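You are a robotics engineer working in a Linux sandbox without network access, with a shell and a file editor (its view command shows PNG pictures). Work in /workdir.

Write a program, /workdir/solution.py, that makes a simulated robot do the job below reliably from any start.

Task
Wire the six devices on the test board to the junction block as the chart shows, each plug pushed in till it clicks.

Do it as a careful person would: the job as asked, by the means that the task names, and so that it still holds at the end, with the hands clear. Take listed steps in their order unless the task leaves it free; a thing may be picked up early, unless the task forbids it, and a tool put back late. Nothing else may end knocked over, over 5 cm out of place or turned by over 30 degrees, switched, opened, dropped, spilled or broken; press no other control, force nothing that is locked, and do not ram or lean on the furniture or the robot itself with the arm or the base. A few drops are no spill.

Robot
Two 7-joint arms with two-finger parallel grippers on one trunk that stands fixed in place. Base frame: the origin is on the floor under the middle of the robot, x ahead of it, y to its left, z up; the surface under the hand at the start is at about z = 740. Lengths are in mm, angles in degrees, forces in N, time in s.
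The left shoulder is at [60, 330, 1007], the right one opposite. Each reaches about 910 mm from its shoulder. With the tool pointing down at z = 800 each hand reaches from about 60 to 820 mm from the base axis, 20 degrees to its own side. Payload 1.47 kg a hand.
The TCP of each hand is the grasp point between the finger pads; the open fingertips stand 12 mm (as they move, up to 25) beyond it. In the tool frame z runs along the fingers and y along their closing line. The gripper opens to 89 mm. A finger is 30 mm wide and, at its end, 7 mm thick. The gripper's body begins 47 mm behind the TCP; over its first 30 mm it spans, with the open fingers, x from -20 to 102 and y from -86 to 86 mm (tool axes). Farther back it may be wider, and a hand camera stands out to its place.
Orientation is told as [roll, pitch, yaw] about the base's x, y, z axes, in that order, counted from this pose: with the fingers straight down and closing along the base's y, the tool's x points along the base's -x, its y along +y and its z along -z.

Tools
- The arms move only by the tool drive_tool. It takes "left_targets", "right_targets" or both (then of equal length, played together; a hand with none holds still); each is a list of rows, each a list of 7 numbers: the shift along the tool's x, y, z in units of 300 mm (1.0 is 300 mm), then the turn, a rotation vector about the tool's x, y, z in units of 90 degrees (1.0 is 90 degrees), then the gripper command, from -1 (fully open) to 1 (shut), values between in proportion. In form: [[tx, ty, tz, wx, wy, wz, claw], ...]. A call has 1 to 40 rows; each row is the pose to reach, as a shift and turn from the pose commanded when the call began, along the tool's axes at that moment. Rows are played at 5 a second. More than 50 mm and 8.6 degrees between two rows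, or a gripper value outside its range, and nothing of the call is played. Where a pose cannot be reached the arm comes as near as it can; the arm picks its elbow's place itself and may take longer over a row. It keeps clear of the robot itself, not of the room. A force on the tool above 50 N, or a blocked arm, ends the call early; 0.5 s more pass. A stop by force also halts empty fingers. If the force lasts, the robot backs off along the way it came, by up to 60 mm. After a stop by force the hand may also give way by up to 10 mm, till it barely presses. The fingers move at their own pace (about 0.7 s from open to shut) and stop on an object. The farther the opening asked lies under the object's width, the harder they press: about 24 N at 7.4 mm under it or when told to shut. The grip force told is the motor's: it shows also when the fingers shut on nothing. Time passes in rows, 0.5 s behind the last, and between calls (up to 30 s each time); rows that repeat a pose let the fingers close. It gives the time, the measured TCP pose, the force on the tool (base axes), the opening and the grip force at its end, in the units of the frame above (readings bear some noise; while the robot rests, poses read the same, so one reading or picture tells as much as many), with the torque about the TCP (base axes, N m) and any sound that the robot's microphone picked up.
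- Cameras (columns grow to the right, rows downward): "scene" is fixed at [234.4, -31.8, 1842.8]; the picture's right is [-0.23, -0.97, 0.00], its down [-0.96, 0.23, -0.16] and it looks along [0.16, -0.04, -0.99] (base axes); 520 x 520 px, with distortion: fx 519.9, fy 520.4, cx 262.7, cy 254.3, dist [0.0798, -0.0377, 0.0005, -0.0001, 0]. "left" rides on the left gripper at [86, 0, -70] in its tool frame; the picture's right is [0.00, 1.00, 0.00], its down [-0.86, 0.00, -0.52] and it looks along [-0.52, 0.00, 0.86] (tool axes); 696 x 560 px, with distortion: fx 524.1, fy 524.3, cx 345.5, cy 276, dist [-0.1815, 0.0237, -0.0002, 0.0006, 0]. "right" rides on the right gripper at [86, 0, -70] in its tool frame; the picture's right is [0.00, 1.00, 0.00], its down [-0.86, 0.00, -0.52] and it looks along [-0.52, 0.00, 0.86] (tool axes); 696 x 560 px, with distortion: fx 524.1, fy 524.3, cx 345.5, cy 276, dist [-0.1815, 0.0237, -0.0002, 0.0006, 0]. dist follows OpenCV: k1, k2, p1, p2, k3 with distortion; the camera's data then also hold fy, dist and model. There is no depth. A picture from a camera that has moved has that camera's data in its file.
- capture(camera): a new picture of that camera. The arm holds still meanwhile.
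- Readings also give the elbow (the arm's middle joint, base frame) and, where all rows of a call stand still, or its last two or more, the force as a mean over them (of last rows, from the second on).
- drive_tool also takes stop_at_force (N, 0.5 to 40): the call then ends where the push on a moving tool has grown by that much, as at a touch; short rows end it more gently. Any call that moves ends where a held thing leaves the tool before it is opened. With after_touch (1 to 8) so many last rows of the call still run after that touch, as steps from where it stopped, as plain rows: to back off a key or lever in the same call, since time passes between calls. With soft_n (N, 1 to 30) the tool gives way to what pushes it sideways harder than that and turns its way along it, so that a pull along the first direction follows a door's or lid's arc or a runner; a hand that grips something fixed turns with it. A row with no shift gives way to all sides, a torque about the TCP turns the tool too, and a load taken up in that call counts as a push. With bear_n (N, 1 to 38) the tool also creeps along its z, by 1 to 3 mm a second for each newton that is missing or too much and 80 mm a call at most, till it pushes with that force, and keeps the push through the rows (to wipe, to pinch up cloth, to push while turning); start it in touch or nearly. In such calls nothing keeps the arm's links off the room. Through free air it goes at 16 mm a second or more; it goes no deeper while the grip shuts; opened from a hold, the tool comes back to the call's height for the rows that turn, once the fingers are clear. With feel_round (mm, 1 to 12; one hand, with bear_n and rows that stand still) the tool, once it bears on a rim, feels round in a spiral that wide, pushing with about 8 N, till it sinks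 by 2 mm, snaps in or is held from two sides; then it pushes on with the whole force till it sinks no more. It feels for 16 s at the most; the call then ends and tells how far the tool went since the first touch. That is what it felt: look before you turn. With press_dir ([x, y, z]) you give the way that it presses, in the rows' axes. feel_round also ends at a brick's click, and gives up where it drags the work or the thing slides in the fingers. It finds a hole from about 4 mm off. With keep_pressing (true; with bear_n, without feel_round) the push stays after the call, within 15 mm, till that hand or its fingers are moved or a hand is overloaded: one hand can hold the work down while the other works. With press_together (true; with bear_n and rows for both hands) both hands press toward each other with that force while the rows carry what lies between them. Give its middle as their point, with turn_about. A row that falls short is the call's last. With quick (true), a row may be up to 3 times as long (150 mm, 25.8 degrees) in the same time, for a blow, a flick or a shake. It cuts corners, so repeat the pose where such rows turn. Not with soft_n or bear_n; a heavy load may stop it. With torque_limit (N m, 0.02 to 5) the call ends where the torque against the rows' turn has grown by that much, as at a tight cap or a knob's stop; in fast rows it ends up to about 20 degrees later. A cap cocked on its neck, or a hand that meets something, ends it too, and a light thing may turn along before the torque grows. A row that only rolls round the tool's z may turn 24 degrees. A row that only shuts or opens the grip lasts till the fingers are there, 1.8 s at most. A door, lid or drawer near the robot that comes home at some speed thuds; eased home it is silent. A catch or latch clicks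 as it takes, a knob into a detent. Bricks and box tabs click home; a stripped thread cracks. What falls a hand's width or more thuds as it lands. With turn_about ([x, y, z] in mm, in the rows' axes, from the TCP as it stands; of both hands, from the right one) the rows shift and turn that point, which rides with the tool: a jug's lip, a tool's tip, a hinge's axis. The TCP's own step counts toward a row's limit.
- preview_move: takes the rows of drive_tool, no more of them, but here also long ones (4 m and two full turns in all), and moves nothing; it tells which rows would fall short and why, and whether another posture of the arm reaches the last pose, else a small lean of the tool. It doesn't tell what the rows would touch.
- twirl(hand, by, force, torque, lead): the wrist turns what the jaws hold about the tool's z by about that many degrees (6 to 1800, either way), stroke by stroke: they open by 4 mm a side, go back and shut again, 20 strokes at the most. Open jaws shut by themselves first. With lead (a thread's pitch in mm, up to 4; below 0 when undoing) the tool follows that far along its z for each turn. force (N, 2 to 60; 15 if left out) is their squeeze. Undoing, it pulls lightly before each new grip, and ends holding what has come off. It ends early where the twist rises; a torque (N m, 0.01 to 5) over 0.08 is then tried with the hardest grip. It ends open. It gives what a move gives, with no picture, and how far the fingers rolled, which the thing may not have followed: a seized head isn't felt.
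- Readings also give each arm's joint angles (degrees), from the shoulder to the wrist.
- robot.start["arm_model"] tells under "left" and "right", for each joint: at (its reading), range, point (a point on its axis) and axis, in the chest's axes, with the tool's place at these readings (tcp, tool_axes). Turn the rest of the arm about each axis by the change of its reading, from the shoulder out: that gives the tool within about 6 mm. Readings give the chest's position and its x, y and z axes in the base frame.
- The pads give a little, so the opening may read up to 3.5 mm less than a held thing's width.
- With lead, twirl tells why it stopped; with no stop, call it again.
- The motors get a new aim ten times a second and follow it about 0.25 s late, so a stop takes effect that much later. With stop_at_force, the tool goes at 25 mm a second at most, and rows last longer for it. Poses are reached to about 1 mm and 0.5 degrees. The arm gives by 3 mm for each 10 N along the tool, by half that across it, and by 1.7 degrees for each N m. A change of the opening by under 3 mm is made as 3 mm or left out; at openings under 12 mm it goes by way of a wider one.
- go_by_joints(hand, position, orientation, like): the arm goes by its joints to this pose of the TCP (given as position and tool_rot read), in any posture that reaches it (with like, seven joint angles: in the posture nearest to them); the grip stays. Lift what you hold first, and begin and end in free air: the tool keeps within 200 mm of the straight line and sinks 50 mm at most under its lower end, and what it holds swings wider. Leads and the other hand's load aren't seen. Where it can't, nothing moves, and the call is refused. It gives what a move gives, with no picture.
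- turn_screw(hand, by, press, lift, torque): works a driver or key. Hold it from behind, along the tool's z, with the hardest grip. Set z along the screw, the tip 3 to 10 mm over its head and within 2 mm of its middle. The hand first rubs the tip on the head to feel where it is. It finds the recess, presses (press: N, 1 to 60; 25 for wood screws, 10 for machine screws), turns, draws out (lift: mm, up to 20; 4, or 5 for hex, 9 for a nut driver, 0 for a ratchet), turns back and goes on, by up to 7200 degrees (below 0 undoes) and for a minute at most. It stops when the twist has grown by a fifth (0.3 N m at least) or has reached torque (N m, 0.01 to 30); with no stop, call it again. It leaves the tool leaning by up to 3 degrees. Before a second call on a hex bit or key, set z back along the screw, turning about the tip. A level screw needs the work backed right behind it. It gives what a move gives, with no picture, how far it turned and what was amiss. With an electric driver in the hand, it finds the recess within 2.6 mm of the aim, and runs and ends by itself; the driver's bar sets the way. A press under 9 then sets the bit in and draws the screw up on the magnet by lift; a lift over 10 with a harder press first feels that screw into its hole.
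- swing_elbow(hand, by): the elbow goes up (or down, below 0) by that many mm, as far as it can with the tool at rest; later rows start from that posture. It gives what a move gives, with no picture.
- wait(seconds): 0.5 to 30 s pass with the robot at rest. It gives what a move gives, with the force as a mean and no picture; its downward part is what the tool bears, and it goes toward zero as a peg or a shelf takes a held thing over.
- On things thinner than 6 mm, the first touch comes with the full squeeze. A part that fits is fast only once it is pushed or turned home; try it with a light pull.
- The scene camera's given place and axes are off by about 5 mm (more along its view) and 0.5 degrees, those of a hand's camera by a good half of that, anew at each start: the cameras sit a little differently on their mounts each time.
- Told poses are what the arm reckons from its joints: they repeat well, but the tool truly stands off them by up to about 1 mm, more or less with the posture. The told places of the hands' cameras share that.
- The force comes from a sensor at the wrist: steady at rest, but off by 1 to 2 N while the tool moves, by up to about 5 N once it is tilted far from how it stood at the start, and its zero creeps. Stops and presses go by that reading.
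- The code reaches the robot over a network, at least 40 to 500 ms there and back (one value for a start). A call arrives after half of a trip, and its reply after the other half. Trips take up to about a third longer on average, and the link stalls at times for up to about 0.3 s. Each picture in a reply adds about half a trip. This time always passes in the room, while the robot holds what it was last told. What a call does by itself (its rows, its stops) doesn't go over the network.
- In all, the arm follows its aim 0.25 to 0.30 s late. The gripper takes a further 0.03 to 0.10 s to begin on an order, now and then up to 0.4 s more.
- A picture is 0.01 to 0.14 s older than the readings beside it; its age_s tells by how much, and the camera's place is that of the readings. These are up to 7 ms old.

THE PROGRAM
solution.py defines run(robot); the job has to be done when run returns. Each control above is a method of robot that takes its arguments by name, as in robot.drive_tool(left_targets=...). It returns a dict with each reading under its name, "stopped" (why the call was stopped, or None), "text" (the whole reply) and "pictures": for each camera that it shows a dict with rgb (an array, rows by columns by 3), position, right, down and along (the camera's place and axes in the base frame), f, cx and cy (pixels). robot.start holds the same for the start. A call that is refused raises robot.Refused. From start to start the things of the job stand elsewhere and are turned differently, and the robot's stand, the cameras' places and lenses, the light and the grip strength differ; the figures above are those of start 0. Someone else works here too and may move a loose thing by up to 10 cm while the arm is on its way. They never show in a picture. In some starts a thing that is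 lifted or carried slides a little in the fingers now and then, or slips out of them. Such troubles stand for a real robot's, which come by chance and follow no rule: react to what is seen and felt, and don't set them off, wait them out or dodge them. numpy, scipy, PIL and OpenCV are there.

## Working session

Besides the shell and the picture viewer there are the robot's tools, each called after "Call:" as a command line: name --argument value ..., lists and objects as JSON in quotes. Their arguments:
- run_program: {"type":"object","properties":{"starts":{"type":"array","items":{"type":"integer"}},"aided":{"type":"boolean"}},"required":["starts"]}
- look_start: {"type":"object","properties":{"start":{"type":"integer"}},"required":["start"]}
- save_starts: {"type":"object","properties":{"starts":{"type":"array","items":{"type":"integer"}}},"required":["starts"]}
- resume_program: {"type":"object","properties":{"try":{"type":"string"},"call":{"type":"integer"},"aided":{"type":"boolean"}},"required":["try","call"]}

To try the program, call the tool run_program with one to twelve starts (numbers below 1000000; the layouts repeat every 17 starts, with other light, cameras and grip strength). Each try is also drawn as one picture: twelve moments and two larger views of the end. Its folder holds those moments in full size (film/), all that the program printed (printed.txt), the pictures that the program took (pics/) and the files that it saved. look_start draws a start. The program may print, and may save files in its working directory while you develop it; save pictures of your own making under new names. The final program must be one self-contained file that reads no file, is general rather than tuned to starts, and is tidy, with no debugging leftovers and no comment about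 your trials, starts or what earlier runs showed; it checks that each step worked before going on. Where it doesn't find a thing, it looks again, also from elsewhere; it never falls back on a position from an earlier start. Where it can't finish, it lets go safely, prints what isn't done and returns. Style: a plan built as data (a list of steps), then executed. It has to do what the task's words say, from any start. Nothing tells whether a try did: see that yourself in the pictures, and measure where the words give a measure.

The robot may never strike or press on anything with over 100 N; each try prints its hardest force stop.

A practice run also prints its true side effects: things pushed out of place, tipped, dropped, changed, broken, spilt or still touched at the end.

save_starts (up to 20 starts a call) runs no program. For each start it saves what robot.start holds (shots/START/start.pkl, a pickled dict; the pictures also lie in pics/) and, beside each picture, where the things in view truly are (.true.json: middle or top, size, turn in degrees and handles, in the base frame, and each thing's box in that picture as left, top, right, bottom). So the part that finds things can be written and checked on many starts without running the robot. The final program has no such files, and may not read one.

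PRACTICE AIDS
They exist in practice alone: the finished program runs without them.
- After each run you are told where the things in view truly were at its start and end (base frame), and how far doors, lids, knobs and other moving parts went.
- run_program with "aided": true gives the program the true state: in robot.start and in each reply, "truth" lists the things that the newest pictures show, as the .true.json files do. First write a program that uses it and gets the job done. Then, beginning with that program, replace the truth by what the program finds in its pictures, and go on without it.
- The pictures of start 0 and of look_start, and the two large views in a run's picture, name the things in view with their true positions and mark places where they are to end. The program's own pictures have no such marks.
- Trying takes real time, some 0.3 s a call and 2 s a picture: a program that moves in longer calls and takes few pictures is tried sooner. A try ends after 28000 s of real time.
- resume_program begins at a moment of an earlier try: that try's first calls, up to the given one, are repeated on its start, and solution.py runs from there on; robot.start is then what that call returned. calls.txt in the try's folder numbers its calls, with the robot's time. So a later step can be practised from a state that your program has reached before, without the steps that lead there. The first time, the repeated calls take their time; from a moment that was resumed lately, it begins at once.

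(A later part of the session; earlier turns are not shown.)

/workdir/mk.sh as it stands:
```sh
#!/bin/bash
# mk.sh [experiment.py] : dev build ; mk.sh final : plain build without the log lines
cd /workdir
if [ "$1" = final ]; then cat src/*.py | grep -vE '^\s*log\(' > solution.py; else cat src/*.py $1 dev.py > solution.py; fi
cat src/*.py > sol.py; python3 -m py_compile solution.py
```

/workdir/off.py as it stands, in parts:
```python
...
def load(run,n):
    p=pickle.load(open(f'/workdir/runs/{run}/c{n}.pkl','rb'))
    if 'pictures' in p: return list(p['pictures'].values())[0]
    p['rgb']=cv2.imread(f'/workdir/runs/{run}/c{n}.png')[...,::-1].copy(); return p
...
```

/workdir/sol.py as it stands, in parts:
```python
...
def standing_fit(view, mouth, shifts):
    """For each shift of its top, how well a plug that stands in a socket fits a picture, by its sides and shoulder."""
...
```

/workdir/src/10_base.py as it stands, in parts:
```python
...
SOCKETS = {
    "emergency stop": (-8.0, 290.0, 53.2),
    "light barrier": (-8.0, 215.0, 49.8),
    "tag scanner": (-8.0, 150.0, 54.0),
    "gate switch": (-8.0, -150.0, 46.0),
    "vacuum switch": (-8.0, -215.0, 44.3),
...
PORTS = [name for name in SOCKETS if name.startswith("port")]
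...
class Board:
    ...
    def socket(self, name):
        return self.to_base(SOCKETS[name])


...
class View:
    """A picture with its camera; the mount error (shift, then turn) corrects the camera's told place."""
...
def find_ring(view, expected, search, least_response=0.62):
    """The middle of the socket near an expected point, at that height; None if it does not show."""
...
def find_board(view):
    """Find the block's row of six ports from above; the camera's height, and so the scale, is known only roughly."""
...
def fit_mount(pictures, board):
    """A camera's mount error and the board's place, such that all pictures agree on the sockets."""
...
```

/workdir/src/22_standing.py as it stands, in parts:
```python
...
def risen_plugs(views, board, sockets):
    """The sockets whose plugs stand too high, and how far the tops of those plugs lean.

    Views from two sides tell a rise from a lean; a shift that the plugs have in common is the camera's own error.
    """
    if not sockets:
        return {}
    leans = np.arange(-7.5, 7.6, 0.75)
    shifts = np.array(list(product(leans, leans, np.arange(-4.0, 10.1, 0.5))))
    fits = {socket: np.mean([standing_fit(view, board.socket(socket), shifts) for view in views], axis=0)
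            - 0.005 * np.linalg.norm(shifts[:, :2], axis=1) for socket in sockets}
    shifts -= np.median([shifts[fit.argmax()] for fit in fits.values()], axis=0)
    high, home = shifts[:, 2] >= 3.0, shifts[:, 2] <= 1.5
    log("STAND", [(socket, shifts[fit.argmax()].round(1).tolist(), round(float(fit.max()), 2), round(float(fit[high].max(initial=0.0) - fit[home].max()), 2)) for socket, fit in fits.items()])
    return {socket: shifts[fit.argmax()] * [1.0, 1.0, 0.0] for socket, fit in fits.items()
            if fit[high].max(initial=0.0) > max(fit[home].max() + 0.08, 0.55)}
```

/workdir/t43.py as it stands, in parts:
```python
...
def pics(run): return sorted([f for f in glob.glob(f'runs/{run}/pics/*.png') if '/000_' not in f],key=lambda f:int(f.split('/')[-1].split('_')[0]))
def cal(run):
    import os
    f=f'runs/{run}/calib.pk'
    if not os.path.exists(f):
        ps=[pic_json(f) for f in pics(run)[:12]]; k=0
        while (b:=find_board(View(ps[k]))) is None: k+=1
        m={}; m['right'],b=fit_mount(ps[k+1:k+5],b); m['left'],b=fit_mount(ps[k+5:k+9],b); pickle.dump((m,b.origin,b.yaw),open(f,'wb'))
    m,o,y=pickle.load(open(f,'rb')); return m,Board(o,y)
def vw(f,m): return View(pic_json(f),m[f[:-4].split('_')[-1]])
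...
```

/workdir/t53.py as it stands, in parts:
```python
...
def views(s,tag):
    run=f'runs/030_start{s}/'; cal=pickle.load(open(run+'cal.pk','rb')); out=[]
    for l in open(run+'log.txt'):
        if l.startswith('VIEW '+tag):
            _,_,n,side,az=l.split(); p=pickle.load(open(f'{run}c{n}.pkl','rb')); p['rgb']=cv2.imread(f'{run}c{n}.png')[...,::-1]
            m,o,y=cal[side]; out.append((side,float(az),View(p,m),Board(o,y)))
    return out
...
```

```bash
cd /workdir; for s in 86 87 88 89 90 92; do echo == $s; grep -E "STAND|EMPTY" runs/031_start$s/log.txt | cut -c1-400; cat runs/031_start$s/printed.txt | cut -c1-300; done; cat dev.py; cat t43.py
```

```text
== 86
STAND [('port 1', [-1.1, -0.8, -4.8], 0.7, -0.27), ('tag scanner', [-0.4, 0.0, 1.8], 0.59, -0.05), ('emergency stop', [0.4, 0.0, -1.8], 0.62, -0.17), ('port 2', [1.9, 3.0, 1.8], 0.75, -0.04)]
STAND [('port 5', [0.4, -1.5, 3.0], 0.7, 0.06), ('signal lamp', [-0.4, 1.5, -3.0], 0.72, -0.28)]
half 4.2 
half 3.1 
half 4.1 
seated ['signal lamp', 'port 5', 'emergency stop', 'port 2', 'port 1', 'tag scanner'] risen {}
truth {'emergency stop': 1.5, 'port 2': 5.7, 'port 1': -0.3, 'tag scanner': 4.7, 'port 5': 4.7, 'signal lamp': -0.3}
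== 87
STAND [('tag scanner', [3.8, 0.0, 2.5], 0.56, 0.04), ('port 1', [-1.5, 0.0, -2.5], 0.72, -0.26), ('emergency stop', [-0.8, -0.8, -2.5], 0.59, -0.2), ('port 2', [0.8, 3.8, 4.5], 0.73, 0.09)]
STAND [('port 5', [-0.4, -0.8, 3.2], 0.69, 0.05), ('signal lamp', [0.4, 0.8, -3.2], 0.73, -0.27)]
STAND [('tag scanner', [4.1, 0.0, 4.8], 0.53, 0.16), ('port 1', [-1.1, 0.0, -0.2], 0.67, -0.15), ('emergency stop', [-0.4, 0.0, -0.8], 0.56, -0.15), ('port 2', [0.4, 1.5, 0.2], 0.8, -0.18)]
STAND [('port 5', [-0.4, -0.8, 3.2], 0.68, 0.04), ('signal lamp', [0.4, 0.8, -3.2], 0.71, -0.25)]
wire signal lamp: the grey plug is not where it should be
half 4.4 
half 4.4 
half 4.7 
seated ['signal lamp', 'port 5', 'emergency stop', 'port 2', 'port 1', 'tag scanner'] risen {'port 2': array([0.8, 3.8, 0. ])}
truth {'emergency stop': 0.5, 'port 2': 5.7, 'tag scanner': 5.7, 'port 1': -0.3}
seated ['signal lamp', 'port 5', 'emergency stop', 'port 2', 'port 1', 'tag scanner'] risen {}
truth {'emergency stop': 0.5, 'port 2': -0.3, 'tag scanner': 5.7, 'port 1': -0.3}
== 88
EMPTY port 2
EMPTY port 2
STAND [('port 1', [1.5, 0.8, 4.5], 0.66, 0.16), ('tag scanner', [-1.5, -1.5, -0.5], 0.51, -0.21), ('emergency stop', [0.0, 0.0, 0.0], 0.64, -0.15)]
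STAND [('signal lamp', [-0.8, 1.9, -3.0], 0.71, -0.3), ('port 5', [0.8, -1.9, 3.0], 0.68, 0.06)]
STAND [('port 1', [0.0, 0.0, 0.0], 0.67, -0.14), ('tag scanner', [-1.5, -0.8, 0.0], 0.55, -0.22), ('emergency stop', [0.0, 0.0, 0.5], 0.63, -0.11)]
STAND [('signal lamp', [-0.8, 1.9, -3.0], 0.71, -0.3), ('port 5', [0.8, -1.9, 3.0], 0.65, 0.06)]
half 4.6 
half 0.4 
wire tag scanner: the grey plug is not where it should be
wire tag scanner: the grey plug is not where it should be
half 4.3 
seated ['signal lamp', 'port 5', 'emergency stop', 'tag scanner', 'port 1'] risen {'port 1': array([1.5, 0.8, 0. ])}
truth {'emergency stop': 0.5, 'port 5': 5.7, 'signal lamp': -0.3, 'tag scanner': -0.3, 'port 1': 4.7}
seated ['signal lamp', 'port 5', 'emergency stop', 'tag scanner', 'port 1'] risen {}
truth {'emergency stop': 0.5, 'port 5': 5.7, 'signal lamp': -0.3, 'tag scanner': -0.3, 'port 1': -0.3}
== 89
STAND [('port 2', [1.1, 1.9, 4.5], 0.65, 0.05), ('port 1', [-1.9, -1.1, -2.5], 0.63, -0.13), ('emergency stop', [-1.1, -1.1, -2.5], 0.49, -0.13), ('tag scanner', [1.1, 1.1, 2.5], 0.5, 0.01)]
STAND [('signal lamp', [-2.2, 2.2, -2.2], 0.74, -0.31), ('port 5', [2.2, -2.2, 2.2], 0.74, 0.01)]
half 3.1 
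half 4.4 
half 2.6 
seated ['signal lamp', 'port 5', 'emergency stop', 'port 2', 'port 1', 'tag scanner'] risen {}
truth {'emergency stop': 0.5, 'port 2': 5.7, 'port 1': -0.3, 'tag scanner': 5.7}
== 90
STAND [('port 2', [4.5, 1.5, 2.0], 0.67, -0.01), ('emergency stop', [0.0, -0.8, -2.0], 0.57, -0.17), ('tag scanner', [0.0, 0.8, 3.5], 0.54, 0.05), ('port 1', [-0.8, -0.8, -2.5], 0.65, -0.13)]
STAND [('signal lamp', [-1.1, 1.1, -2.8], 0.75, -0.32), ('port 5', [1.1, -1.1, 2.8], 0.68, -0.0)]
half 1.7 
wire emergency stop: the yellow plug is not where it should be
half 3.9 
wire tag scanner: the grey plug is not where it should be
half 3.8 
seated ['signal lamp', 'port 5', 'emergency stop', 'port 2', 'port 1', 'tag scanner'] risen {}
truth {'emergency stop': 0.5, 'port 2': 4.7, 'port 1': -0.3, 'tag scanner': 4.7, 'port 5': 4.7, 'signal lamp': -0.3}
== 92
STAND [('port 2', [-0.8, 0.0, 3.8], 0.74, 0.09), ('port 1', [-0.8, 0.0, -2.2], 0.67, -0.17), ('emergency stop', [0.8, -0.8, -3.2], 0.62, -0.2), ('tag scanner', [0.8, 0.0, 2.2], 0.6, -0.01)]
STAND [('signal lamp', [-0.8, 2.2, -3.2], 0.65, -0.27), ('port 5', [0.8, -2.2, 3.2], 0.63, 0.03)]
STAND [('port 2', [-0.4, 0.0, 0.2], 0.8, -0.18), ('port 1', [-0.4, 0.0, -0.2], 0.62, -0.11), ('emergency stop', [0.4, -0.8, -0.8], 0.61, -0.16), ('tag scanner', [1.9, 0.8, 3.8], 0.58, 0.13)]
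STAND [('signal lamp', [-1.1, 2.6, -2.8], 0.67, -0.28), ('port 5', [1.1, -2.6, 2.8], 0.63, -0.0)]
half 5.1 
half 5.5 
half 5.0 
seated ['signal lamp', 'port 5', 'emergency stop', 'port 2', 'port 1', 'tag scanner'] risen {'port 2': array([-0.8,  0. ,  0. ])}
truth {'port 5': 4.7, 'signal lamp': -0.3, 'emergency stop': 0.5, 'port 2': 4.7, 'port 1': -0.3, 'tag scanner': 4.7}
seated ['signal lamp', 'port 5', 'emergency stop', 'port 2', 'port 1', 'tag scanner'] risen {'tag scanner': array([1.9, 0.8, 0. ])}
truth {'port 5': 4.7, 'signal lamp': -0.3, 'emergency stop': 0.5, 'port 2': -0.3, 'port 1': -0.3, 'tag scanner': 4.7}


# ---- dev instrumentation
np.set_printoptions(suppress=True,precision=1,linewidth=200)
import pickle,sys,time
T0=time.time(); CAP=1000
LOG=open('log.txt','w')
def log(*a): print(*a,file=LOG,flush=True)
class Spy:
    def __init__(s,r): s.r=r; s.start=r.start; s.Refused=r.Refused; s.n=0; s.truth=r.start.get('truth'); s.pics=[]; s.last=r.start
    def __getattr__(s,name):
        f=getattr(s.r,name)
        def g(**kw):
            s.n+=1
            if s.last['t']>CAP and not(name=='capture' and kw['camera']=='scene'): raise RuntimeError('time cap')
            fr=sys._getframe(1); who=[]
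            while fr and len(who)<3:
                if fr.f_code.co_name not in('play','move','picture','look','<listcomp>','<genexpr>','<lambda>'): who.append(fr.f_code.co_name)
                fr=fr.f_back
            who='<'.join(who[:2])
            try: r=f(**kw)
            except s.Refused as e: log(s.n,who,name,'REFUSED',e); raise
            if name=='capture':
                pic=r['pictures'][kw['camera']]
                cv2.imwrite(f'c{s.n}.png',pic['rgb'][...,::-1])
                pickle.dump(dict({k:v for k,v in pic.items() if k!='rgb'},truth=r.get('truth',s.truth),who=who,cam=kw['camera'],reading={k:v for k,v in s.last.items() if k not in('pictures','truth')}),open(f'c{s.n}.pkl','wb'))
                log(s.n,who,'capture',kw['camera'])
                if 'lay_tail' in who:
                    v=View(pic)
                    for t in r.get('truth',[]):
                        q=(np.array(t['centre'])-v.place)@v.axes
                        if 'plug' in t['name'] and t['centre'][2]>755 and q[2]>200 and np.abs(q[:2]).max()<90: log('HANG',q,t['centre'])
                return r
            if name=='preview_move': log(s.n,who,'preview',r['text']); return r
            s.last=r
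            if 'truth' in r: s.truth=r['truth']
            extra=[l[:150] for l in r['text'].split('\n') if not l.startswith(('t:','left_','right_','chest','left joints','right joints'))]
            for h in('left','right'):
                if kw.get('hand')==h or h+'_targets' in kw:
                    log(s.n,who,h[0].upper(),f"t{r['t']:.0f}/{time.time()-T0:.0f}",np.array(r[h+'_position']),np.round(r[h+'_tool_rot']).astype(int),'F',np.array(r[h+'_ft_force']),'w',r[h+'_width'],'j',np.round(r[h+'_joint angles']).astype(int),extra or '')
            if name=='wait': log(s.n,who,'wait',r['left_ft_force'],r['right_ft_force'],extra or '')
            return r
        return g
_run=run
def run(robot): _run(Spy(robot))
from off import *; from sol import *; from t36 import pic_json
def pics(run): return sorted([f for f in glob.glob(f'runs/{run}/pics/*.png') if '/000_' not in f],key=lambda f:int(f.split('/')[-1].split('_')[0]))
def cal(run):
    import os
    f=f'runs/{run}/calib.pk'
    if not os.path.exists(f):
        ps=[pic_json(f) for f in pics(run)[:12]]; k=0
        while (b:=find_board(View(ps[k]))) is None: k+=1
        m={}; m['right'],b=fit_mount(ps[k+1:k+5],b); m['left'],b=fit_mount(ps[k+5:k+9],b); pickle.dump((m,b.origin,b.yaw),open(f,'wb'))
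    m,o,y=pickle.load(open(f,'rb')); return m,Board(o,y)
def vw(f,m): return View(pic_json(f),m[f[:-4].split('_')[-1]])
def crop(v,p,h=40,z=3):
    x,y=v.pixels(p); return cv2.resize(cv2.getRectSubPix(np.ascontiguousarray(gam(v.rgb)),(2*h,2*h),(float(x),float(y))),None,fx=z,fy=z,interpolation=cv2.INTER_CUBIC)
def ring_score(view,expected,search):
    step,border=.25,28
    points = grid(expected, search + border * step, search + border * step, step)
    return ring_response(view.sample(points).mean(axis=-1), step)[border:-border, border:-border].max()
if __name__=='__main__':
    out=[]
    for run,s,k in (('026_start61','vacuum switch',(-3,-1)),('026_start65','light barrier',(-4,-2)),('026_start64','vacuum switch',(-3,-1))):
        m,b=cal(run)
        for i in k:
            v=vw(pics(run)[i],m); out.append(crop(v,b.socket(s)+10*UP,36,3)); print(run,pics(run)[i][-14:],round(ring_score(v,b.socket(s),2),2))
    save(np.hstack(out))
```

```bash
cd /workdir; cat src/10_base.py; cat t53.py
```

```text
"""Wire the six devices on the test board to the junction block, as the chart shows.

The hand cameras find the board, calibrate themselves on its sockets and read the chart.
Each lead is then lifted clear of the others by one plug, its other plug is laid on a free
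spot (so it is certain which plug belongs to it), and both are pushed in till they click.
Lengths are in mm, angles in degrees, forces in N.
"""
from collections import Counter
from contextlib import suppress
from dataclasses import dataclass, replace
from itertools import cycle, islice, product
from typing import Callable

import cv2
import numpy as np
from scipy import ndimage
from scipy.optimize import least_squares, linear_sum_assignment, minimize
from scipy.spatial.transform import Rotation

UP = np.array([0.0, 0.0, 1.0])
TABLE_Z = 740.0
TRAVEL_Z = TABLE_Z + 190.0
TRUNK = np.array([-120.0, 0.0])

# The board, from the middle of its block: ahead, to the left, and above the table.
SOCKETS = {
    "emergency stop": (-8.0, 290.0, 53.2),
    "light barrier": (-8.0, 215.0, 49.8),
    "tag scanner": (-8.0, 150.0, 54.0),
    "gate switch": (-8.0, -150.0, 46.0),
    "vacuum switch": (-8.0, -215.0, 44.3),
    "signal lamp": (-8.0, -290.0, 44.0),
    **{f"port {n}": (0.0, 119.0 - 34.0 * n, 40.0) for n in range(1, 7)},
}
PORTS = [name for name in SOCKETS if name.startswith("port")]
HOLE_RADIUS = 4.9
PLATE_FRONT, PLATE_BACK, PLATE_END = -62.0, 88.0, 335.0

# The gripper.
FULL_OPENING = 89.0
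FINGER_REACH = 25.0
FINGER_HALF_WIDTH = 15.0
FINGER_THICKNESS = 7.0
CAMERA_PLACE = np.array([86.0, 0.0, -70.0])
CAMERA_LEAN = 31.0


class Trouble(Exception):
    """A step did not work; its message tells what was seen or felt."""


# ---------------------------------------------------------------- geometry

def unit(vector):
    return np.asarray(vector, float) / np.linalg.norm(vector)


def level(azimuth):
    """The level unit vector toward an azimuth."""
    return np.array([np.cos(np.radians(azimuth)), np.sin(np.radians(azimuth)), 0.0])


def azimuth_of(vector):
    return np.degrees(np.arctan2(vector[1], vector[0]))


def wrap(angle):
    return (angle + 180.0) % 360.0 - 180.0


def tool_axes(azimuth, tilt):
    """The tool's axes with its camera toward the azimuth and its fingers raised that way by the tilt."""
    sine, cosine = np.sin(np.radians(tilt)), np.cos(np.radians(tilt))
    x, z = cosine * level(azimuth) + sine * UP, sine * level(azimuth) - cosine * UP
    return np.column_stack([x, np.cross(z, x), z])


FINGERS_DOWN = tool_axes(180.0, 0.0)


@dataclass
class Pose:
    """A pose of the TCP. The azimuth is not wrapped, as it also tells which way the wrist is wound."""
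    place: np.ndarray
    azimuth: float
    tilt: float

    @property
    def axes(self):
        return tool_axes(self.azimuth, self.tilt)

    def shifted(self, shift):
        return Pose(self.place + shift, self.azimuth, self.tilt)

    def at_height(self, z):
        return self.shifted((z - self.place[2]) * UP)

    def rows_to(self, other, speed):
        """How many rows the way to another pose takes at a speed (mm/s)."""
        return max(np.linalg.norm(other.place - self.place) / (speed / 5.0),
                   np.hypot(other.azimuth - self.azimuth, other.tilt - self.tilt) / 7.5)

    def toward(self, other, share):
        return Pose(self.place + share * (other.place - self.place),
                    self.azimuth + share * (other.azimuth - self.azimuth),
                    self.tilt + share * (other.tilt - self.tilt))


def looking_at(target, distance, azimuth=0.0, tilt=CAMERA_LEAN):
    """The pose that has the target on the hand camera's axis."""
    sight = tool_axes(azimuth, tilt - CAMERA_LEAN)[:, 2]
    return Pose(target - distance * sight - tool_axes(azimuth, tilt) @ CAMERA_PLACE, azimuth, tilt)


@dataclass
class Board:
    """Where the middle of the block stands on the table, and how the board is turned."""
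    origin: np.ndarray
    yaw: float

    @property
    def axes(self):
        return np.column_stack([level(self.yaw), level(self.yaw + 90.0), UP])

    def to_base(self, points):
        return self.origin + np.asarray(points, float) @ self.axes.T

    def from_base(self, points):
        return (points - self.origin) @ self.axes

    def spans(self, points, margin=0.0):
        """Which points lie over the board's plate, or within a margin of it."""
        ahead, left, _ = np.moveaxis(self.from_base(points), -1, 0)
        return (ahead > PLATE_FRONT - margin) & (ahead < PLATE_BACK + margin) & (np.abs(left) < PLATE_END + margin)

    def socket(self, name):
        return self.to_base(SOCKETS[name])


# ---------------------------------------------------------------- pictures

class View:
    """A picture with its camera; the mount error (shift, then turn) corrects the camera's told place."""

    def __init__(self, picture, mount_error=np.zeros(6), opening=FULL_OPENING):
        self.rgb, self.opening = picture["rgb"], opening
        told = np.column_stack([picture["right"], picture["down"], picture["along"]])
        self.place = picture["position"] + told @ mount_error[:3]
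        self.axes = told @ Rotation.from_rotvec(mount_error[3:], degrees=True).as_matrix()
        self.focus = np.array([picture["f"], picture["fy"]])
        self.centre = np.array([picture["cx"], picture["cy"]])
        self.lens = np.asarray(picture["dist"], float)

    def pixels(self, points):
        local = (points - self.place) @ self.axes
        depth = np.maximum(local[..., 2], 1e-3)
        x, y = local[..., 0] / depth, local[..., 1] / depth
        k1, k2, p1, p2, k3 = self.lens
        r2 = np.minimum(x * x + y * y, 1.5)
        radial = 1 + r2 * (k1 + r2 * (k2 + r2 * k3))
        bent = np.stack([x * radial + 2 * p1 * x * y + p2 * (r2 + 2 * x * x),
                         y * radial + 2 * p2 * x * y + p1 * (r2 + 2 * y * y)], axis=-1)
        return bent * self.focus + self.centre

    def sees(self, points, margin=2):
        pixels = self.pixels(points)
        return np.all((pixels >= margin) & (pixels < np.array(self.rgb.shape[1::-1]) - margin), axis=-1)

    def shows(self, points):
        """Which points are in the picture and not behind the fingers."""
        right, down, along = np.moveaxis((points - self.place) @ self.axes, -1, 0)
        sine, cosine = np.sin(np.radians(CAMERA_LEAN)), np.cos(np.radians(CAMERA_LEAN))
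        inward, outward = cosine * down + sine * along, cosine * along - sine * down
        reach = np.interp(self.opening, [45.0, FULL_OPENING], [FINGER_REACH, 12.0])
        to_tips = (reach + 2.0 - CAMERA_PLACE[2]) / np.maximum(outward, 1e-6)
        to_far_side = (CAMERA_PLACE[0] + FINGER_HALF_WIDTH + 5.0) / np.maximum(inward, 1e-6)
        hidden = ((to_tips * inward > CAMERA_PLACE[0] - FINGER_HALF_WIDTH - 2.0)
                  & (np.abs(right) * np.minimum(to_tips, to_far_side) > self.opening / 2 - 5.0))
        return self.sees(points) & ~hidden

    def sample(self, points, image=None):
        """The picture's values at a two-dimensional array of points."""
        pixels = np.clip(self.pixels(points), -10, 2000).astype(np.float32)
        image = self.rgb.astype(np.float32) if image is None else image
        return cv2.remap(image, pixels[..., 0], pixels[..., 1], cv2.INTER_LINEAR,
                         borderMode=cv2.BORDER_REPLICATE)


def grid(centre, half_x, half_y, step, x_axis=level(0.0), y_axis=level(90.0)):
    """A rectangular array of points round a centre."""
    xs, ys = (np.arange(-round(half / step), round(half / step) + 1) * step for half in (half_x, half_y))
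    return centre + xs[:, None, None] * x_axis + ys[None, :, None] * y_axis


def ring_response(grey, step):
    """For each pixel, how well a dark hole of a socket's size in a lighter ring is centred on it."""
    slope_x, slope_y = np.gradient(ndimage.gaussian_filter(np.log(grey + 10.0), 0.4 / step), step)
    offsets = grid(np.zeros(3), HOLE_RADIUS + 1.5, HOLE_RADIUS + 1.5, step)[..., :2].astype(np.float32)
    radius = np.linalg.norm(offsets, axis=-1) + 1e-6
    weight = np.exp(-0.5 * ((radius - HOLE_RADIUS) / max(0.3, 0.5 * step)) ** 2)
    weight /= weight.sum()
    softening = np.hypot(np.hypot(slope_x, slope_y), 0.08)
    return sum(cv2.filter2D(slope / softening, -1, weight * offsets[..., i] / radius)
               for i, slope in enumerate((slope_x, slope_y)))


def find_ring(view, expected, search, least_response=0.62):
    """The middle of the socket near an expected point, at that height; None if it does not show."""
    step, border = 0.25, 28
    if not view.sees(expected, 30):
        return None
    points = grid(expected, search + border * step, search + border * step, step)
    response = ring_response(view.sample(points).mean(axis=-1), step)
    inner = response[border:-border, border:-border]
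    i, j = np.add(np.unravel_index(inner.argmax(), inner.shape), border)
    if response[i, j] < least_response:
        return None
    top = np.maximum(response[i - 4:i + 5, j - 4:j + 5] - 0.9 * response[i, j], 0.0)
    return np.average(points[i - 4:i + 5, j - 4:j + 5].reshape(-1, 3), axis=0, weights=top.ravel())


def find_board(view):
    """Find the block's row of six ports from above; the camera's height, and so the scale, is known only roughly."""
    points = grid(np.array([570.0, 0.0, TABLE_Z + SOCKETS["port 1"][2]]), 200, 500, 1.0)
    response = ring_response(view.sample(points).mean(axis=-1), 1.0) * view.sees(points, 10)
    response = ndimage.maximum_filter(response, 3)
    best_score, best = 0.78, None
    for yaw, scale in product(np.arange(-40.0, 40.1, 1.0), np.arange(0.94, 1.07, 0.02)):
        offsets = scale * Board(np.zeros(3), yaw).to_base([SOCKETS[port] for port in PORTS])
        scores = [np.roll(response, -np.round(offset[:2]).astype(int), axis=(0, 1)) for offset in offsets]
        score = (np.mean(scores, axis=0) + np.min(scores, axis=0)) / 2
        spot = np.unravel_index(score.argmax(), score.shape)
        if score[spot] > best_score:
            best_score, best = score[spot], Board(np.append(points[spot][:2], TABLE_Z), yaw)
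    return best


def fit_mount(pictures, board):
    """A camera's mount error and the board's place, such that all pictures agree on the sockets."""
    def unpack(values):
        return values[:6], Board(values[6:9], values[9])

    def misses(values):
        mount_error, trial = unpack(values)
        views = [View(picture, mount_error) for picture in pictures]
        pixels = [views[i].pixels(trial.socket(name)) - seen for i, name, seen in sightings]
        return np.concatenate(pixels + [mount_error / [10, 10, 10, 1, 1, 1]])

    values = np.concatenate([np.zeros(6), board.origin, [board.yaw]])
    for search in (11.0, 4.0):
        mount_error, board = unpack(values)
        sightings = []
        for i, picture in enumerate(pictures):
            view = View(picture, mount_error)
            rings = {name: find_ring(view, board.socket(name), search) for name in SOCKETS}
            sightings += [(i, name, view.pixels(ring)) for name, ring in rings.items() if ring is not None]
        if len({i for i, _, _ in sightings}) < 3:
            raise Trouble("the sockets show in too few pictures")
        fit = least_squares(misses, values, loss="soft_l1", f_scale=0.5)
        values = fit.x
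    if len({name for _, name, _ in sightings}.difference(PORTS)) < 2:
        raise Trouble("the devices are not where the block would have them")
    if np.median(np.abs(fit.fun)) > 1.0:
        raise Trouble("the pictures disagree on the sockets")
    return unpack(values)
from off import *; from sol import *
def views(s,tag):
    run=f'runs/030_start{s}/'; cal=pickle.load(open(run+'cal.pk','rb')); out=[]
    for l in open(run+'log.txt'):
        if l.startswith('VIEW '+tag):
            _,_,n,side,az=l.split(); p=pickle.load(open(f'{run}c{n}.pkl','rb')); p['rgb']=cv2.imread(f'{run}c{n}.png')[...,::-1]
            m,o,y=cal[side]; out.append((side,float(az),View(p,m),Board(o,y)))
    return out
if __name__=='__main__':
    vs=views(84,'r3')
    ims=[gam(v.rgb) for _,_,v,_ in vs]
    save(np.vstack([np.hstack(ims[:2]),np.hstack(ims[2:4])]))
```

```bash
cd /workdir; export OMP_NUM_THREADS=1; cat > t64.py <<'E'
from off import *; from sol import *
import t53, ast, re
from t43 import cal,pics,vw
leans=np.arange(-7.5,7.6,0.75); SH=np.array(list(product(leans,leans,np.arange(-4.0,10.1,0.5))))
def fits(views,b,names): return {s:(np.mean([standing_fit(v,b.socket(s),SH) for v in views],axis=0)-0.005*np.linalg.norm(SH[:,:2],axis=1)).astype(np.float32) for s in names}
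def cp(run,n):
    p=pickle.load(open(f'{run}c{n}.pkl','rb')); p['rgb']=cv2.imread(f'{run}c{n}.png')[...,::-1]; return p
data=[]
for s in (86,87,88,89,90,92):
    run=f'runs/031_start{s}/'; caps=[l.split() for l in open(run+'log.txt') if ' capture ' in l]
    fb=[c for c in caps if c[1].startswith('find_board')]; b=find_board(View(cp(run,fb[-1][0])))
    m={};B={}
    for side in ('right','left'):
        ps=[cp(run,c[0]) for c in caps if c[1].startswith('calibrate') and c[3]==side][-4:]
        m[side],b=fit_mount(ps,b); B[side]=b
    ck=[c for c in caps if c[1].startswith('check_plugs')]
    truths=[ast.literal_eval(l[6:]) for l in open(run+'printed.txt') if l.startswith('truth')]
    seated=[ast.literal_eval(re.search(r'\[.*?\]',l).group()) for l in open(run+'printed.txt') if l.startswith('seated')]
    for k in range(len(ck)//4):
        for side in m:
            vs=[View(cp(run,c[0]),m[side]) for c in ck[4*k:4*k+4] if c[3]==side]
            names=[n for n in seated[k] if (SOCKETS[n][1]>0)==(side=='left')]
            tr={n:truths[k].get(n,{'port 5':5.,'signal lamp':0.}.get(n)) for n in names}
            data.append((f'{s}.{k}{side[0]}',fits(vs,B[side],names),tr))
for s in (80,82,83,84):
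  for tag in ('r1','r2','r3'):
    vs=t53.views(s,tag)
    for side in ('left','right'):
        mine=[(v,b) for sd,az,v,b in vs if sd==side and abs(az)>1]; b=mine[0][1]
        names=[n for n in SOCKETS if (SOCKETS[n][1]>0)==(side=='left') and all(find_ring(v,b.socket(n),2.,0.8) is None for v,_ in mine)]
        if names: data.append((f'{s}{tag}{side[0]}',fits([v for v,_ in mine],b,names),{n:5.*((s,tag,n) in((84,'r3','port 6'),(84,'r2','signal lamp'))) for n in names}))
for cur in [f'026_start{s}' for s in range(60,70)]+[f'028_start{s}' for s in range(70,80)]:
    m,b=cal(cur); data.append((cur,fits([vw(p,m) for p in pics(cur)[-2:]],b,PORTS),{n:5.*((cur,n)==('028_start74','port 3')) for n in PORTS}))
pickle.dump((SH,data),open('tmp/stand.pk','wb'))
for name,f,tr in data: print(name,[(n[:1]+n[-1],float(SH[x.argmax()][2]),tr[n]) for n,x in f.items()])
E
timeout 550 python3 t64.py | cut -c1-220
```

```text
86.0r [('sp', 0.0, -0.3), ('p5', 6.0, 4.7)]
86.0l [('ep', 1.0, 1.5), ('p2', 4.5, 5.7), ('p1', -2.0, -0.3), ('tr', 4.5, 4.7)]
87.0r [('sp', 0.5, 0.0), ('p5', 7.0, 5.0)]
87.0l [('ep', 1.0, 0.5), ('p2', 8.0, 5.7), ('p1', 1.0, -0.3), ('tr', 6.0, 5.7)]
87.1r [('sp', 0.5, 0.0), ('p5', 7.0, 5.0)]
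87.1l [('ep', 0.5, 0.5), ('p2', 1.5, -0.3), ('p1', 1.0, -0.3), ('tr', 6.0, 5.7)]
88.0r [('sp', 0.0, -0.3), ('p5', 6.0, 5.7)]
88.0l [('ep', 0.5, 0.5), ('tr', 0.0, -0.3), ('p1', 5.0, 4.7)]
88.1r [('sp', 0.0, -0.3), ('p5', 6.0, 5.7)]
88.1l [('ep', 0.5, 0.5), ('tr', 0.0, -0.3), ('p1', 0.0, -0.3)]
89.0r [('sp', 0.5, 0.0), ('p5', 5.0, 5.0)]
89.0l [('ep', 2.5, 0.5), ('p2', 9.5, 5.7), ('p1', 2.5, -0.3), ('tr', 7.5, 5.7)]
90.0r [('sp', 0.0, -0.3), ('p5', 5.5, 4.7)]
90.0l [('ep', 0.0, 0.5), ('p2', 4.0, 4.7), ('p1', -0.5, -0.3), ('tr', 5.5, 4.7)]
92.0r [('sp', -0.5, -0.3), ('p5', 6.0, 4.7)]
92.0l [('ep', 1.0, 0.5), ('p2', 8.0, 4.7), ('p1', 2.0, -0.3), ('tr', 6.5, 4.7)]
92.1r [('sp', 0.5, -0.3), ('p5', 6.0, 4.7)]
92.1l [('ep', 1.5, 0.5), ('p2', 2.5, -0.3), ('p1', 2.0, -0.3), ('tr', 6.0, 4.7)]
80r1l [('ep', 1.0, 0.0), ('lr', 0.0, 0.0), ('tr', -0.5, 0.0), ('p1', -1.0, 0.0), ('p2', -0.5, 0.0), ('p3', 0.0, 0.0)]
80r1r [('gh', 0.0, 0.0), ('vh', 4.0, 0.0), ('sp', 0.0, 0.0), ('p4', -0.5, 0.0), ('p5', -1.0, 0.0), ('p6', -0.5, 0.0)]
80r2l [('ep', 0.0, 0.0), ('tr', -0.5, 0.0), ('p1', -0.5, 0.0), ('p2', -0.5, 0.0), ('p3', 0.0, 0.0)]
80r2r [('gh', 0.0, 0.0), ('sp', 1.0, 0.0), ('p4', -0.5, 0.0), ('p5', 0.0, 0.0), ('p6', 2.5, 0.0)]
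80r3l [('ep', -2.0, 0.0), ('tr', -0.5, 0.0), ('p1', -0.5, 0.0), ('p2', -0.5, 0.0), ('p3', -0.5, 0.0)]
80r3r [('gh', 0.0, 0.0), ('sp', 1.0, 0.0), ('p4', 0.0, 0.0), ('p5', 0.0, 0.0), ('p6', 0.0, 0.0)]
82r1l [('ep', 1.5, 0.0), ('lr', 0.0, 0.0), ('tr', 0.0, 0.0), ('p1', 0.5, 0.0), ('p2', 0.0, 0.0), ('p3', 0.0, 0.0)]
82r1r [('gh', -1.0, 0.0), ('vh', 0.0, 0.0), ('sp', 0.5, 0.0), ('p4', -0.5, 0.0), ('p5', -0.5, 0.0), ('p6', -0.5, 0.0)]
82r2l [('ep', 1.5, 0.0), ('tr', 0.0, 0.0), ('p1', 0.5, 0.0), ('p2', 1.0, 0.0), ('p3', 0.5, 0.0)]
82r2r [('gh', 0.5, 0.0), ('vh', 0.0, 0.0), ('sp', 0.0, 0.0), ('p4', 0.5, 0.0), ('p5', 0.5, 0.0), ('p6', 0.5, 0.0)]
82r3l [('ep', -0.5, 0.0), ('tr', 0.5, 0.0), ('p1', 0.5, 0.0), ('p2', 1.0, 0.0), ('p3', 0.5, 0.0)]
82r3r [('gh', 0.0, 0.0), ('vh', 0.5, 0.0), ('sp', 0.0, 0.0), ('p4', 0.0, 0.0), ('p5', 0.5, 0.0), ('p6', 0.5, 0.0)]
83r1l [('ep', -1.0, 0.0), ('lr', -1.0, 0.0), ('tr', -0.5, 0.0), ('p1', -0.5, 0.0), ('p2', -0.5, 0.0), ('p3', -0.5, 0.0)]
83r1r [('gh', -1.0, 0.0), ('vh', -1.5, 0.0), ('sp', -0.5, 0.0), ('p4', 1.5, 0.0), ('p5', 1.5, 0.0), ('p6', -0.5, 0.0)]
83r2l [('ep', 1.5, 0.0), ('lr', 1.0, 0.0), ('tr', 2.0, 0.0), ('p1', -0.5, 0.0), ('p2', -0.5, 0.0), ('p3', -0.5, 0.0)]
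83r2r [('vh', 0.0, 0.0), ('sp', -0.5, 0.0), ('p4', 2.0, 0.0)]
83r3l [('tr', -0.5, 0.0), ('p1', -0.5, 0.0), ('p3', -0.5, 0.0)]
83r3r [('vh', 0.0, 0.0), ('sp', -0.5, 0.0), ('p4', 1.0, 0.0)]
84r1l [('ep', 0.5, 0.0), ('lr', 0.5, 0.0), ('tr', 0.5, 0.0), ('p1', 2.0, 0.0), ('p2', 2.0, 0.0), ('p3', 2.5, 0.0)]
84r1r [('gh', 0.5, 0.0), ('vh', 1.0, 0.0), ('sp', 2.0, 0.0), ('p4', 0.5, 0.0), ('p5', 0.0, 0.0), ('p6', 0.0, 0.0)]
84r2l [('lr', 0.0, 0.0), ('p1', 1.5, 0.0), ('p2', 2.0, 0.0), ('p3', 2.5, 0.0)]
84r2r [('gh', 1.0, 0.0), ('vh', 1.5, 0.0), ('sp', 6.0, 5.0), ('p4', 1.0, 0.0), ('p5', 0.0, 0.0), ('p6', 5.5, 0.0)]
84r3l [('lr', 0.5, 0.0), ('p1', 1.0, 0.0), ('p2', 2.0, 0.0), ('p3', 3.0, 0.0)]
84r3r [('gh', 1.0, 0.0), ('vh', 2.0, 0.0), ('sp', 2.5, 0.0), ('p4', 1.0, 0.0), ('p5', 0.5, 0.0), ('p6', 6.0, 5.0)]
026_start60 [('p1', -3.0, 0.0), ('p2', -2.0, 0.0), ('p3', -1.0, 0.0), ('p4', -2.0, 0.0), ('p5', -0.5, 0.0), ('p6', -1.5, 0.0)]
026_start61 [('p1', -1.5, 0.0), ('p2', -1.5, 0.0), ('p3', -0.5, 0.0), ('p4', -4.0, 0.0), ('p5', -1.5, 0.0), ('p6', -2.0, 0.0)]
026_start62 [('p1', -2.5, 0.0), ('p2', -1.0, 0.0), ('p3', -2.5, 0.0), ('p4', -2.0, 0.0), ('p5', -0.5, 0.0), ('p6', -2.0, 0.0)]
026_start63 [('p1', -2.0, 0.0), ('p2', -2.0, 0.0), ('p3', -1.5, 0.0), ('p4', -3.5, 0.0), ('p5', -3.0, 0.0), ('p6', -4.0, 0.0)]
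026_start64 [('p1', -1.5, 0.0), ('p2', -2.0, 0.0), ('p3', -1.0, 0.0), ('p4', -0.5, 0.0), ('p5', 0.0, 0.0), ('p6', 0.0, 0.0)]
026_start65 [('p1', -1.0, 0.0), ('p2', -0.5, 0.0), ('p3', -0.5, 0.0), ('p4', -0.5, 0.0), ('p5', 0.0, 0.0), ('p6', -1.0, 0.0)]
026_start66 [('p1', -1.0, 0.0), ('p2', -0.5, 0.0), ('p3', -0.5, 0.0), ('p4', -0.5, 0.0), ('p5', -1.5, 0.0), ('p6', -0.5, 0.0)]
026_start67 [('p1', 2.0, 0.0), ('p2', 1.5, 0.0), ('p3', 1.5, 0.0), ('p4', 1.0, 0.0), ('p5', 1.5, 0.0), ('p6', 1.5, 0.0)]
026_start68 [('p1', -1.5, 0.0), ('p2', -1.0, 0.0), ('p3', -1.0, 0.0), ('p4', -1.0, 0.0), ('p5', -0.5, 0.0), ('p6', -1.0, 0.0)]
026_start69 [('p1', -3.5, 0.0), ('p2', -3.5, 0.0), ('p3', -1.5, 0.0), ('p4', -1.5, 0.0), ('p5', -2.5, 0.0), ('p6', -2.0, 0.0)]
028_start70 [('p1', 1.5, 0.0), ('p2', 1.0, 0.0), ('p3', 1.0, 0.0), ('p4', 1.5, 0.0), ('p5', 1.0, 0.0), ('p6', 0.5, 0.0)]
028_start71 [('p1', 1.0, 0.0), ('p2', 0.5, 0.0), ('p3', 1.0, 0.0), ('p4', 1.0, 0.0), ('p5', 0.0, 0.0), ('p6', 0.0, 0.0)]
028_start72 [('p1', -3.0, 0.0), ('p2', -0.5, 0.0), ('p3', -1.5, 0.0), ('p4', -1.5, 0.0), ('p5', -1.0, 0.0), ('p6', -3.0, 0.0)]
028_start73 [('p1', -2.0, 0.0), ('p2', -1.5, 0.0), ('p3', -2.5, 0.0), ('p4', -3.5, 0.0), ('p5', -3.5, 0.0), ('p6', -4.0, 0.0)]
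028_start74 [('p1', -3.0, 0.0), ('p2', -3.0, 0.0), ('p3', 2.0, 5.0), ('p4', -3.0, 0.0), ('p5', -1.5, 0.0), ('p6', -2.5, 0.0)]
028_start75 [('p1', -0.5, 0.0), ('p2', 0.5, 0.0), ('p3', 1.0, 0.0), ('p4', 1.0, 0.0), ('p5', -0.5, 0.0), ('p6', -1.0, 0.0)]
028_start76 [('p1', 1.5, 0.0), ('p2', 1.5, 0.0), ('p3', 3.0, 0.0), ('p4', 1.5, 0.0), ('p5', 2.0, 0.0), ('p6', 1.5, 0.0)]
028_start77 [('p1', -3.0, 0.0), ('p2', -3.5, 0.0), ('p3', -1.5, 0.0), ('p4', -2.0, 0.0), ('p5', -2.5, 0.0), ('p6', -3.5, 0.0)]
028_start78 [('p1', -1.0, 0.0), ('p2', -1.5, 0.0), ('p3', -0.5, 0.0), ('p4', -1.0, 0.0), ('p5', 0.0, 0.0), ('p6', 1.0, 0.0)]
028_start79 [('p1', 3.0, 0.0), ('p2', 0.5, 0.0), ('p3', 1.5, 0.0), ('p4', 0.0, 0.0), ('p5', 0.5, 0.0), ('p6', 0.0, 0.0)]
```

```bash
cd /workdir; export OMP_NUM_THREADS=1; cat > t65.py <<'E'
import pickle,numpy as np
SH,data=pickle.load(open('tmp/stand.pk','rb'))
def median(b): return np.median(b,axis=0)
def lowhalf(b): return np.median(b[np.argsort(b[:,2])[:(len(b)+1)//2]],axis=0)
def low3(b): return np.median(b[b[:,2]<=np.sort(b[:,2])[0]+3.0],axis=0)
def under(b):
    return np.median(b[b[:,2]<=np.median(b[:,2])],axis=0)
def low35(b): return np.median(b[b[:,2]<np.sort(b[:,2])[0]+3.6],axis=0)
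def absol(b):
    k=b[:,2]<3.6
    return np.median(b[k],axis=0) if k.any() else np.zeros(3)
for cm in (median,lowhalf,under,low3,low35,absol):
    pos,neg=[],[]
    for name,f,tr in data:
        sh=SH-cm(np.array([SH[x.argmax()] for x in f.values()]))
        high,home=sh[:,2]>=3,sh[:,2]<=1.5
        for n,x in f.items():
            (pos if tr[n]>3 else neg).append((round(float(x[high].max(initial=0)-x[home].max()),2),round(float(x[high].max(initial=0)),2),name,n))
    print(cm.__name__); print(' pos',[p[:2] for p in sorted(pos)]); print(' neg',sorted(neg,reverse=True)[:6])
E
python3 t65.py; grep -n "r2\|r3" runs/030_start84/printed.txt | cut -c1-400
```

```text
median
 pos [(-0.05, 0.53), (-0.04, 0.71), (-0.01, 0.55), (-0.01, 0.66), (-0.0, 0.61), (-0.0, 0.66), (0.01, 0.5), (0.01, 0.7), (0.03, 0.63), (0.04, 0.55), (0.04, 0.68), (0.05, 0.54), (0.05, 0.65), (0.05, 0.69), (0.06, 0.65), (0.06, 0.68), (0.06, 0.7), (0.09, 0.63), (0.09, 0.73), (0.09, 0.74), (0.13, 0.58), (0.14, 0.63), (0.16, 0.53), (0.16, 0.66), (0.17, 0.81)]
 neg [(0.07, 0.74, '80r2r', 'port 6'), (0.01, 0.64, '84r2r', 'port 6'), (0.0, 0.59, '80r1r', 'vacuum switch'), (-0.01, 0.65, '028_start79', 'port 1'), (-0.02, 0.69, '83r1r', 'port 4'), (-0.03, 0.7, '83r1r', 'port 5')]
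lowhalf
 pos [(0.09, 0.63), (0.1, 0.67), (0.12, 0.68), (0.13, 0.5), (0.13, 0.74), (0.14, 0.58), (0.14, 0.59), (0.14, 0.63), (0.14, 0.75), (0.15, 0.54), (0.15, 0.6), (0.15, 0.63), (0.15, 0.65), (0.15, 0.69), (0.16, 0.53), (0.16, 0.68), (0.17, 0.63), (0.17, 0.81), (0.18, 0.56), (0.18, 0.66), (0.18, 0.73), (0.18, 0.74), (0.19, 0.65), (0.22, 0.68), (0.22, 0.7)]
 neg [(0.07, 0.74, '80r2r', 'port 6'), (0.01, 0.7, '83r1r', 'port 4'), (0.01, 0.66, '028_start79', 'port 1'), (0.01, 0.64, '84r2r', 'port 6'), (-0.0, 0.8, '028_start72', 'port 2'), (0.0, 0.59, '80r1r', 'vacuum switch')]
under
 pos [(0.09, 0.63), (0.1, 0.67), (0.12, 0.68), (0.13, 0.5), (0.13, 0.74), (0.14, 0.58), (0.14, 0.59), (0.14, 0.63), (0.14, 0.75), (0.15, 0.54), (0.15, 0.6), (0.15, 0.63), (0.15, 0.65), (0.15, 0.69), (0.16, 0.53), (0.16, 0.68), (0.17, 0.63), (0.17, 0.81), (0.18, 0.56), (0.18, 0.66), (0.18, 0.73), (0.18, 0.74), (0.19, 0.65), (0.22, 0.68), (0.22, 0.7)]
 neg [(0.07, 0.74, '80r2r', 'port 6'), (0.01, 0.64, '84r2r', 'port 6'), (0.0, 0.59, '80r1r', 'vacuum switch'), (-0.01, 0.69, '83r1r', 'port 4'), (-0.01, 0.65, '028_start79', 'port 1'), (-0.01, 0.65, '026_start63', 'port 3')]
low3
 pos [(0.09, 0.63), (0.1, 0.67), (0.12, 0.68), (0.13, 0.5), (0.13, 0.58), (0.13, 0.74), (0.14, 0.59), (0.14, 0.63), (0.14, 0.75), (0.15, 0.54), (0.15, 0.6), (0.15, 0.63), (0.15, 0.65), (0.15, 0.69), (0.16, 0.53), (0.16, 0.68), (0.17, 0.63), (0.17, 0.81), (0.18, 0.56), (0.18, 0.66), (0.18, 0.73), (0.18, 0.74), (0.19, 0.65), (0.22, 0.68), (0.22, 0.7)]
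 neg [(0.07, 0.74, '80r2r', 'port 6'), (0.01, 0.64, '84r2r', 'port 6'), (0.0, 0.59, '80r1r', 'vacuum switch'), (-0.01, 0.65, '028_start79', 'port 1'), (-0.02, 0.69, '83r1r', 'port 4'), (-0.03, 0.7, '83r1r', 'port 5')]
low35
 pos [(0.09, 0.63), (0.1, 0.67), (0.12, 0.68), (0.13, 0.5), (0.13, 0.58), (0.13, 0.74), (0.14, 0.59), (0.14, 0.63), (0.14, 0.75), (0.15, 0.54), (0.15, 0.6), (0.15, 0.63), (0.15, 0.65), (0.15, 0.69), (0.16, 0.53), (0.16, 0.68), (0.17, 0.63), (0.17, 0.81), (0.18, 0.56), (0.18, 0.66), (0.18, 0.73), (0.18, 0.74), (0.19, 0.65), (0.22, 0.68), (0.22, 0.7)]
 neg [(0.07, 0.74, '80r2r', 'port 6'), (0.01, 0.64, '84r2r', 'port 6'), (0.0, 0.59, '80r1r', 'vacuum switch'), (-0.01, 0.65, '028_start79', 'port 1'), (-0.02, 0.69, '83r1r', 'port 4'), (-0.03, 0.7, '83r1r', 'port 5')]
absol
 pos [(0.09, 0.63), (0.1, 0.67), (0.12, 0.68), (0.13, 0.5), (0.13, 0.58), (0.13, 0.74), (0.14, 0.59), (0.14, 0.63), (0.14, 0.75), (0.15, 0.54), (0.15, 0.6), (0.15, 0.63), (0.15, 0.65), (0.15, 0.69), (0.16, 0.53), (0.16, 0.68), (0.17, 0.63), (0.17, 0.81), (0.18, 0.56), (0.18, 0.66), (0.18, 0.73), (0.18, 0.74), (0.19, 0.65), (0.22, 0.68), (0.22, 0.7)]
 neg [(0.07, 0.74, '80r2r', 'port 6'), (0.01, 0.64, '84r2r', 'port 6'), (0.0, 0.59, '80r1r', 'vacuum switch'), (-0.01, 0.65, '028_start79', 'port 1'), (-0.02, 0.69, '83r1r', 'port 4'), (-0.03, 0.7, '83r1r', 'port 5')]
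8:r2 [None, -40.1, None, -0.3, -0.6, 2.7, -0.3, -0.3, -0.3, None, -0.3, 0.7]
13:r3 [None, -40.1, None, -0.3, -0.6, -0.3, -0.3, -0.3, -0.3, None, -0.3, 5.7]
```

```bash
cd /workdir; export OMP_NUM_THREADS=1; python3 - <<'E'
p='src/22_standing.py'; s=open(p).read()
s=s.replace("""    shifts -= np.median([shifts[fit.argmax()] for fit in fits.values()], axis=0)
""","""    tops = np.array([shifts[fit.argmax()] for fit in fits.values()])
    shifts -= np.median(tops[tops[:, 2] <= np.median(tops[:, 2])], axis=0)
""")
s=s.replace("a shift that the plugs have in common is the camera's own error.","a shift that the lower plugs share is the camera's own error.")
s=s.replace("+ 0.08, 0.55)","+ 0.08, 0.48)")
open(p,'w').write(s)
E
./mk.sh final; awk 'length>120' solution.py; timeout 400 python3 t61.py | cut -c1-200 | head -20; grep -n "DRAW" -A12 runs/031_start89/log.txt | cut -c1-200 | tail -20; ls runs/031_start89 | grep -v '^c[0-9]'
```

```text
84r2 {'signal lamp': array([-3.75, -1.5 ,  0.  ])}
84r3 {'port 6': array([ 2.25, -7.5 ,  0.  ])}
028_start74 {'port 3': array([-1.5 , -3.75,  0.  ])}
(0.17, 0.81, '028_start74', 'port 3', [-1.5, -3.8, 5.0])
(0.14, 0.63, '84r3', 'port 6', [2.2, -7.5, 5.0])
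(0.09, 0.63, '84r2', 'signal lamp', [-3.8, -1.5, 5.0])
(0.07, 0.76, '80r2', 'port 6', [1.5, -0.8, 2.5])
(0.01, 0.64, '84r2', 'port 6', [0.0, -2.2, 4.5])
(0.0, 0.59, '80r1', 'vacuum switch', [-2.2, 5.2, 4.5])
(-0.01, 0.73, '83r1', 'port 4', [-5.2, -1.1, 2.2])
(-0.01, 0.67, '026_start63', 'port 3', [2.2, 0.8, 2.0])
(-0.01, 0.66, '028_start79', 'port 1', [-1.9, 0.0, 2.8])
(-0.01, 0.61, '028_start73', 'port 1', [-0.8, 0.0, 1.5])
245
[13. 13. 15. 15. 17. 17. 18. 18. 19. 19.]
[19. 20. 20. 20. 20. 20. 20. 20. 20. 20.]
300:DRAW right [452.8 -61.4] 90.0 [ 437.2 -361.1]
301-248 swing<swing_to L t446/1005 [ 379.7  540.  1069.7] [   0   31 -160] F [-0.1 -0.5  0.2] w 88.8 j [-29 -42  -7 147   4  45 -17] 
302-249 swing<swing_to R t450/1009 [452.9 -62.2 929.9] [ 0  0 90] F [ 0.2 -0.8  0.3] w 88.8 j [ 26   3   8 120  -1  57 125] 
303-250 bring<make_ready R t452/1010 [452.7 -61.1 895.4] [ 0  0 90] F [ 0.2 -0.7  0.3] w 88.8 j [ 26   6   8 122  -1  52 125] 
304-251 take<lift R t453/1012 [452.2 -60.8 787.3] [ 0  0 90] F [ 0.2 -0.4  0.3] w 23.8 j [ 33  18   2 127  -1  36 125] 
305-252 touch<take R t456/1016 [452.5 -61.3 765.1] [ 0  0 90] F [-0.2 -0.8  0.8] w 23.8 j [ 33  21   2 127  -1  32 125] ["stopped in row 12 (right hand): the force on the tool changed by as much as wa
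306-253 take<lift R t457/1017 [452.6 -61.2 765.1] [ 0  0 90] F [ 0.  -0.9  0.5] w 23.8 j [ 33  21   2 127  -1  32 125] 
307-254 grip<shut_on R t458/1019 [452.7 -61.3 766.2] [ 0  0 90] F [ 0.2 -0.8  0.2] w 3.6 j [ 33  21   2 127  -1  32 125] 
308-255 take<lift R t459/1023 [452.6 -61.3 815.5] [ 0  0 90] F [ 0.  -0.8  0.1] w 3.6 j [ 33  14   2 126  -1  40 125] 
309-256 draw_out<carry_out R t468/1048 [ 437.6 -352.8  901.3] [ 0  0 90] F [ 0.1 -0.7  0.2] w 2.6 j [ 17 -13 -20 142  -6  51  91] 
310-257 draw_out<carry_out R t469/1051 [ 438.3 -361.2  894. ] [ 0  0 90] F [-0.1 -0.6 -0.1] w 2.6 j [ 16 -12 -21 142  -6  50  90] 
311-258 set_down<draw_out R t471/1057 [ 438.1 -361.6  788.5] [ 0  0 90] F [ 0.3 -0.7  0.9] w 2.6 j [ 17   3 -21 148   3  29  83] 
312-259 touch<set_down R t474/1064 [ 438.  -361.   768.7] [ 0  0 90] F [ 0.3 -0.8  1.5] w 2.6 j [ 16   7 -20 148   6  25  81] ["stopped in row 12 (right hand): the force on the tool changed by as much
calls.txt
film
film.png
log.txt
pics
printed.txt
solution.py
```

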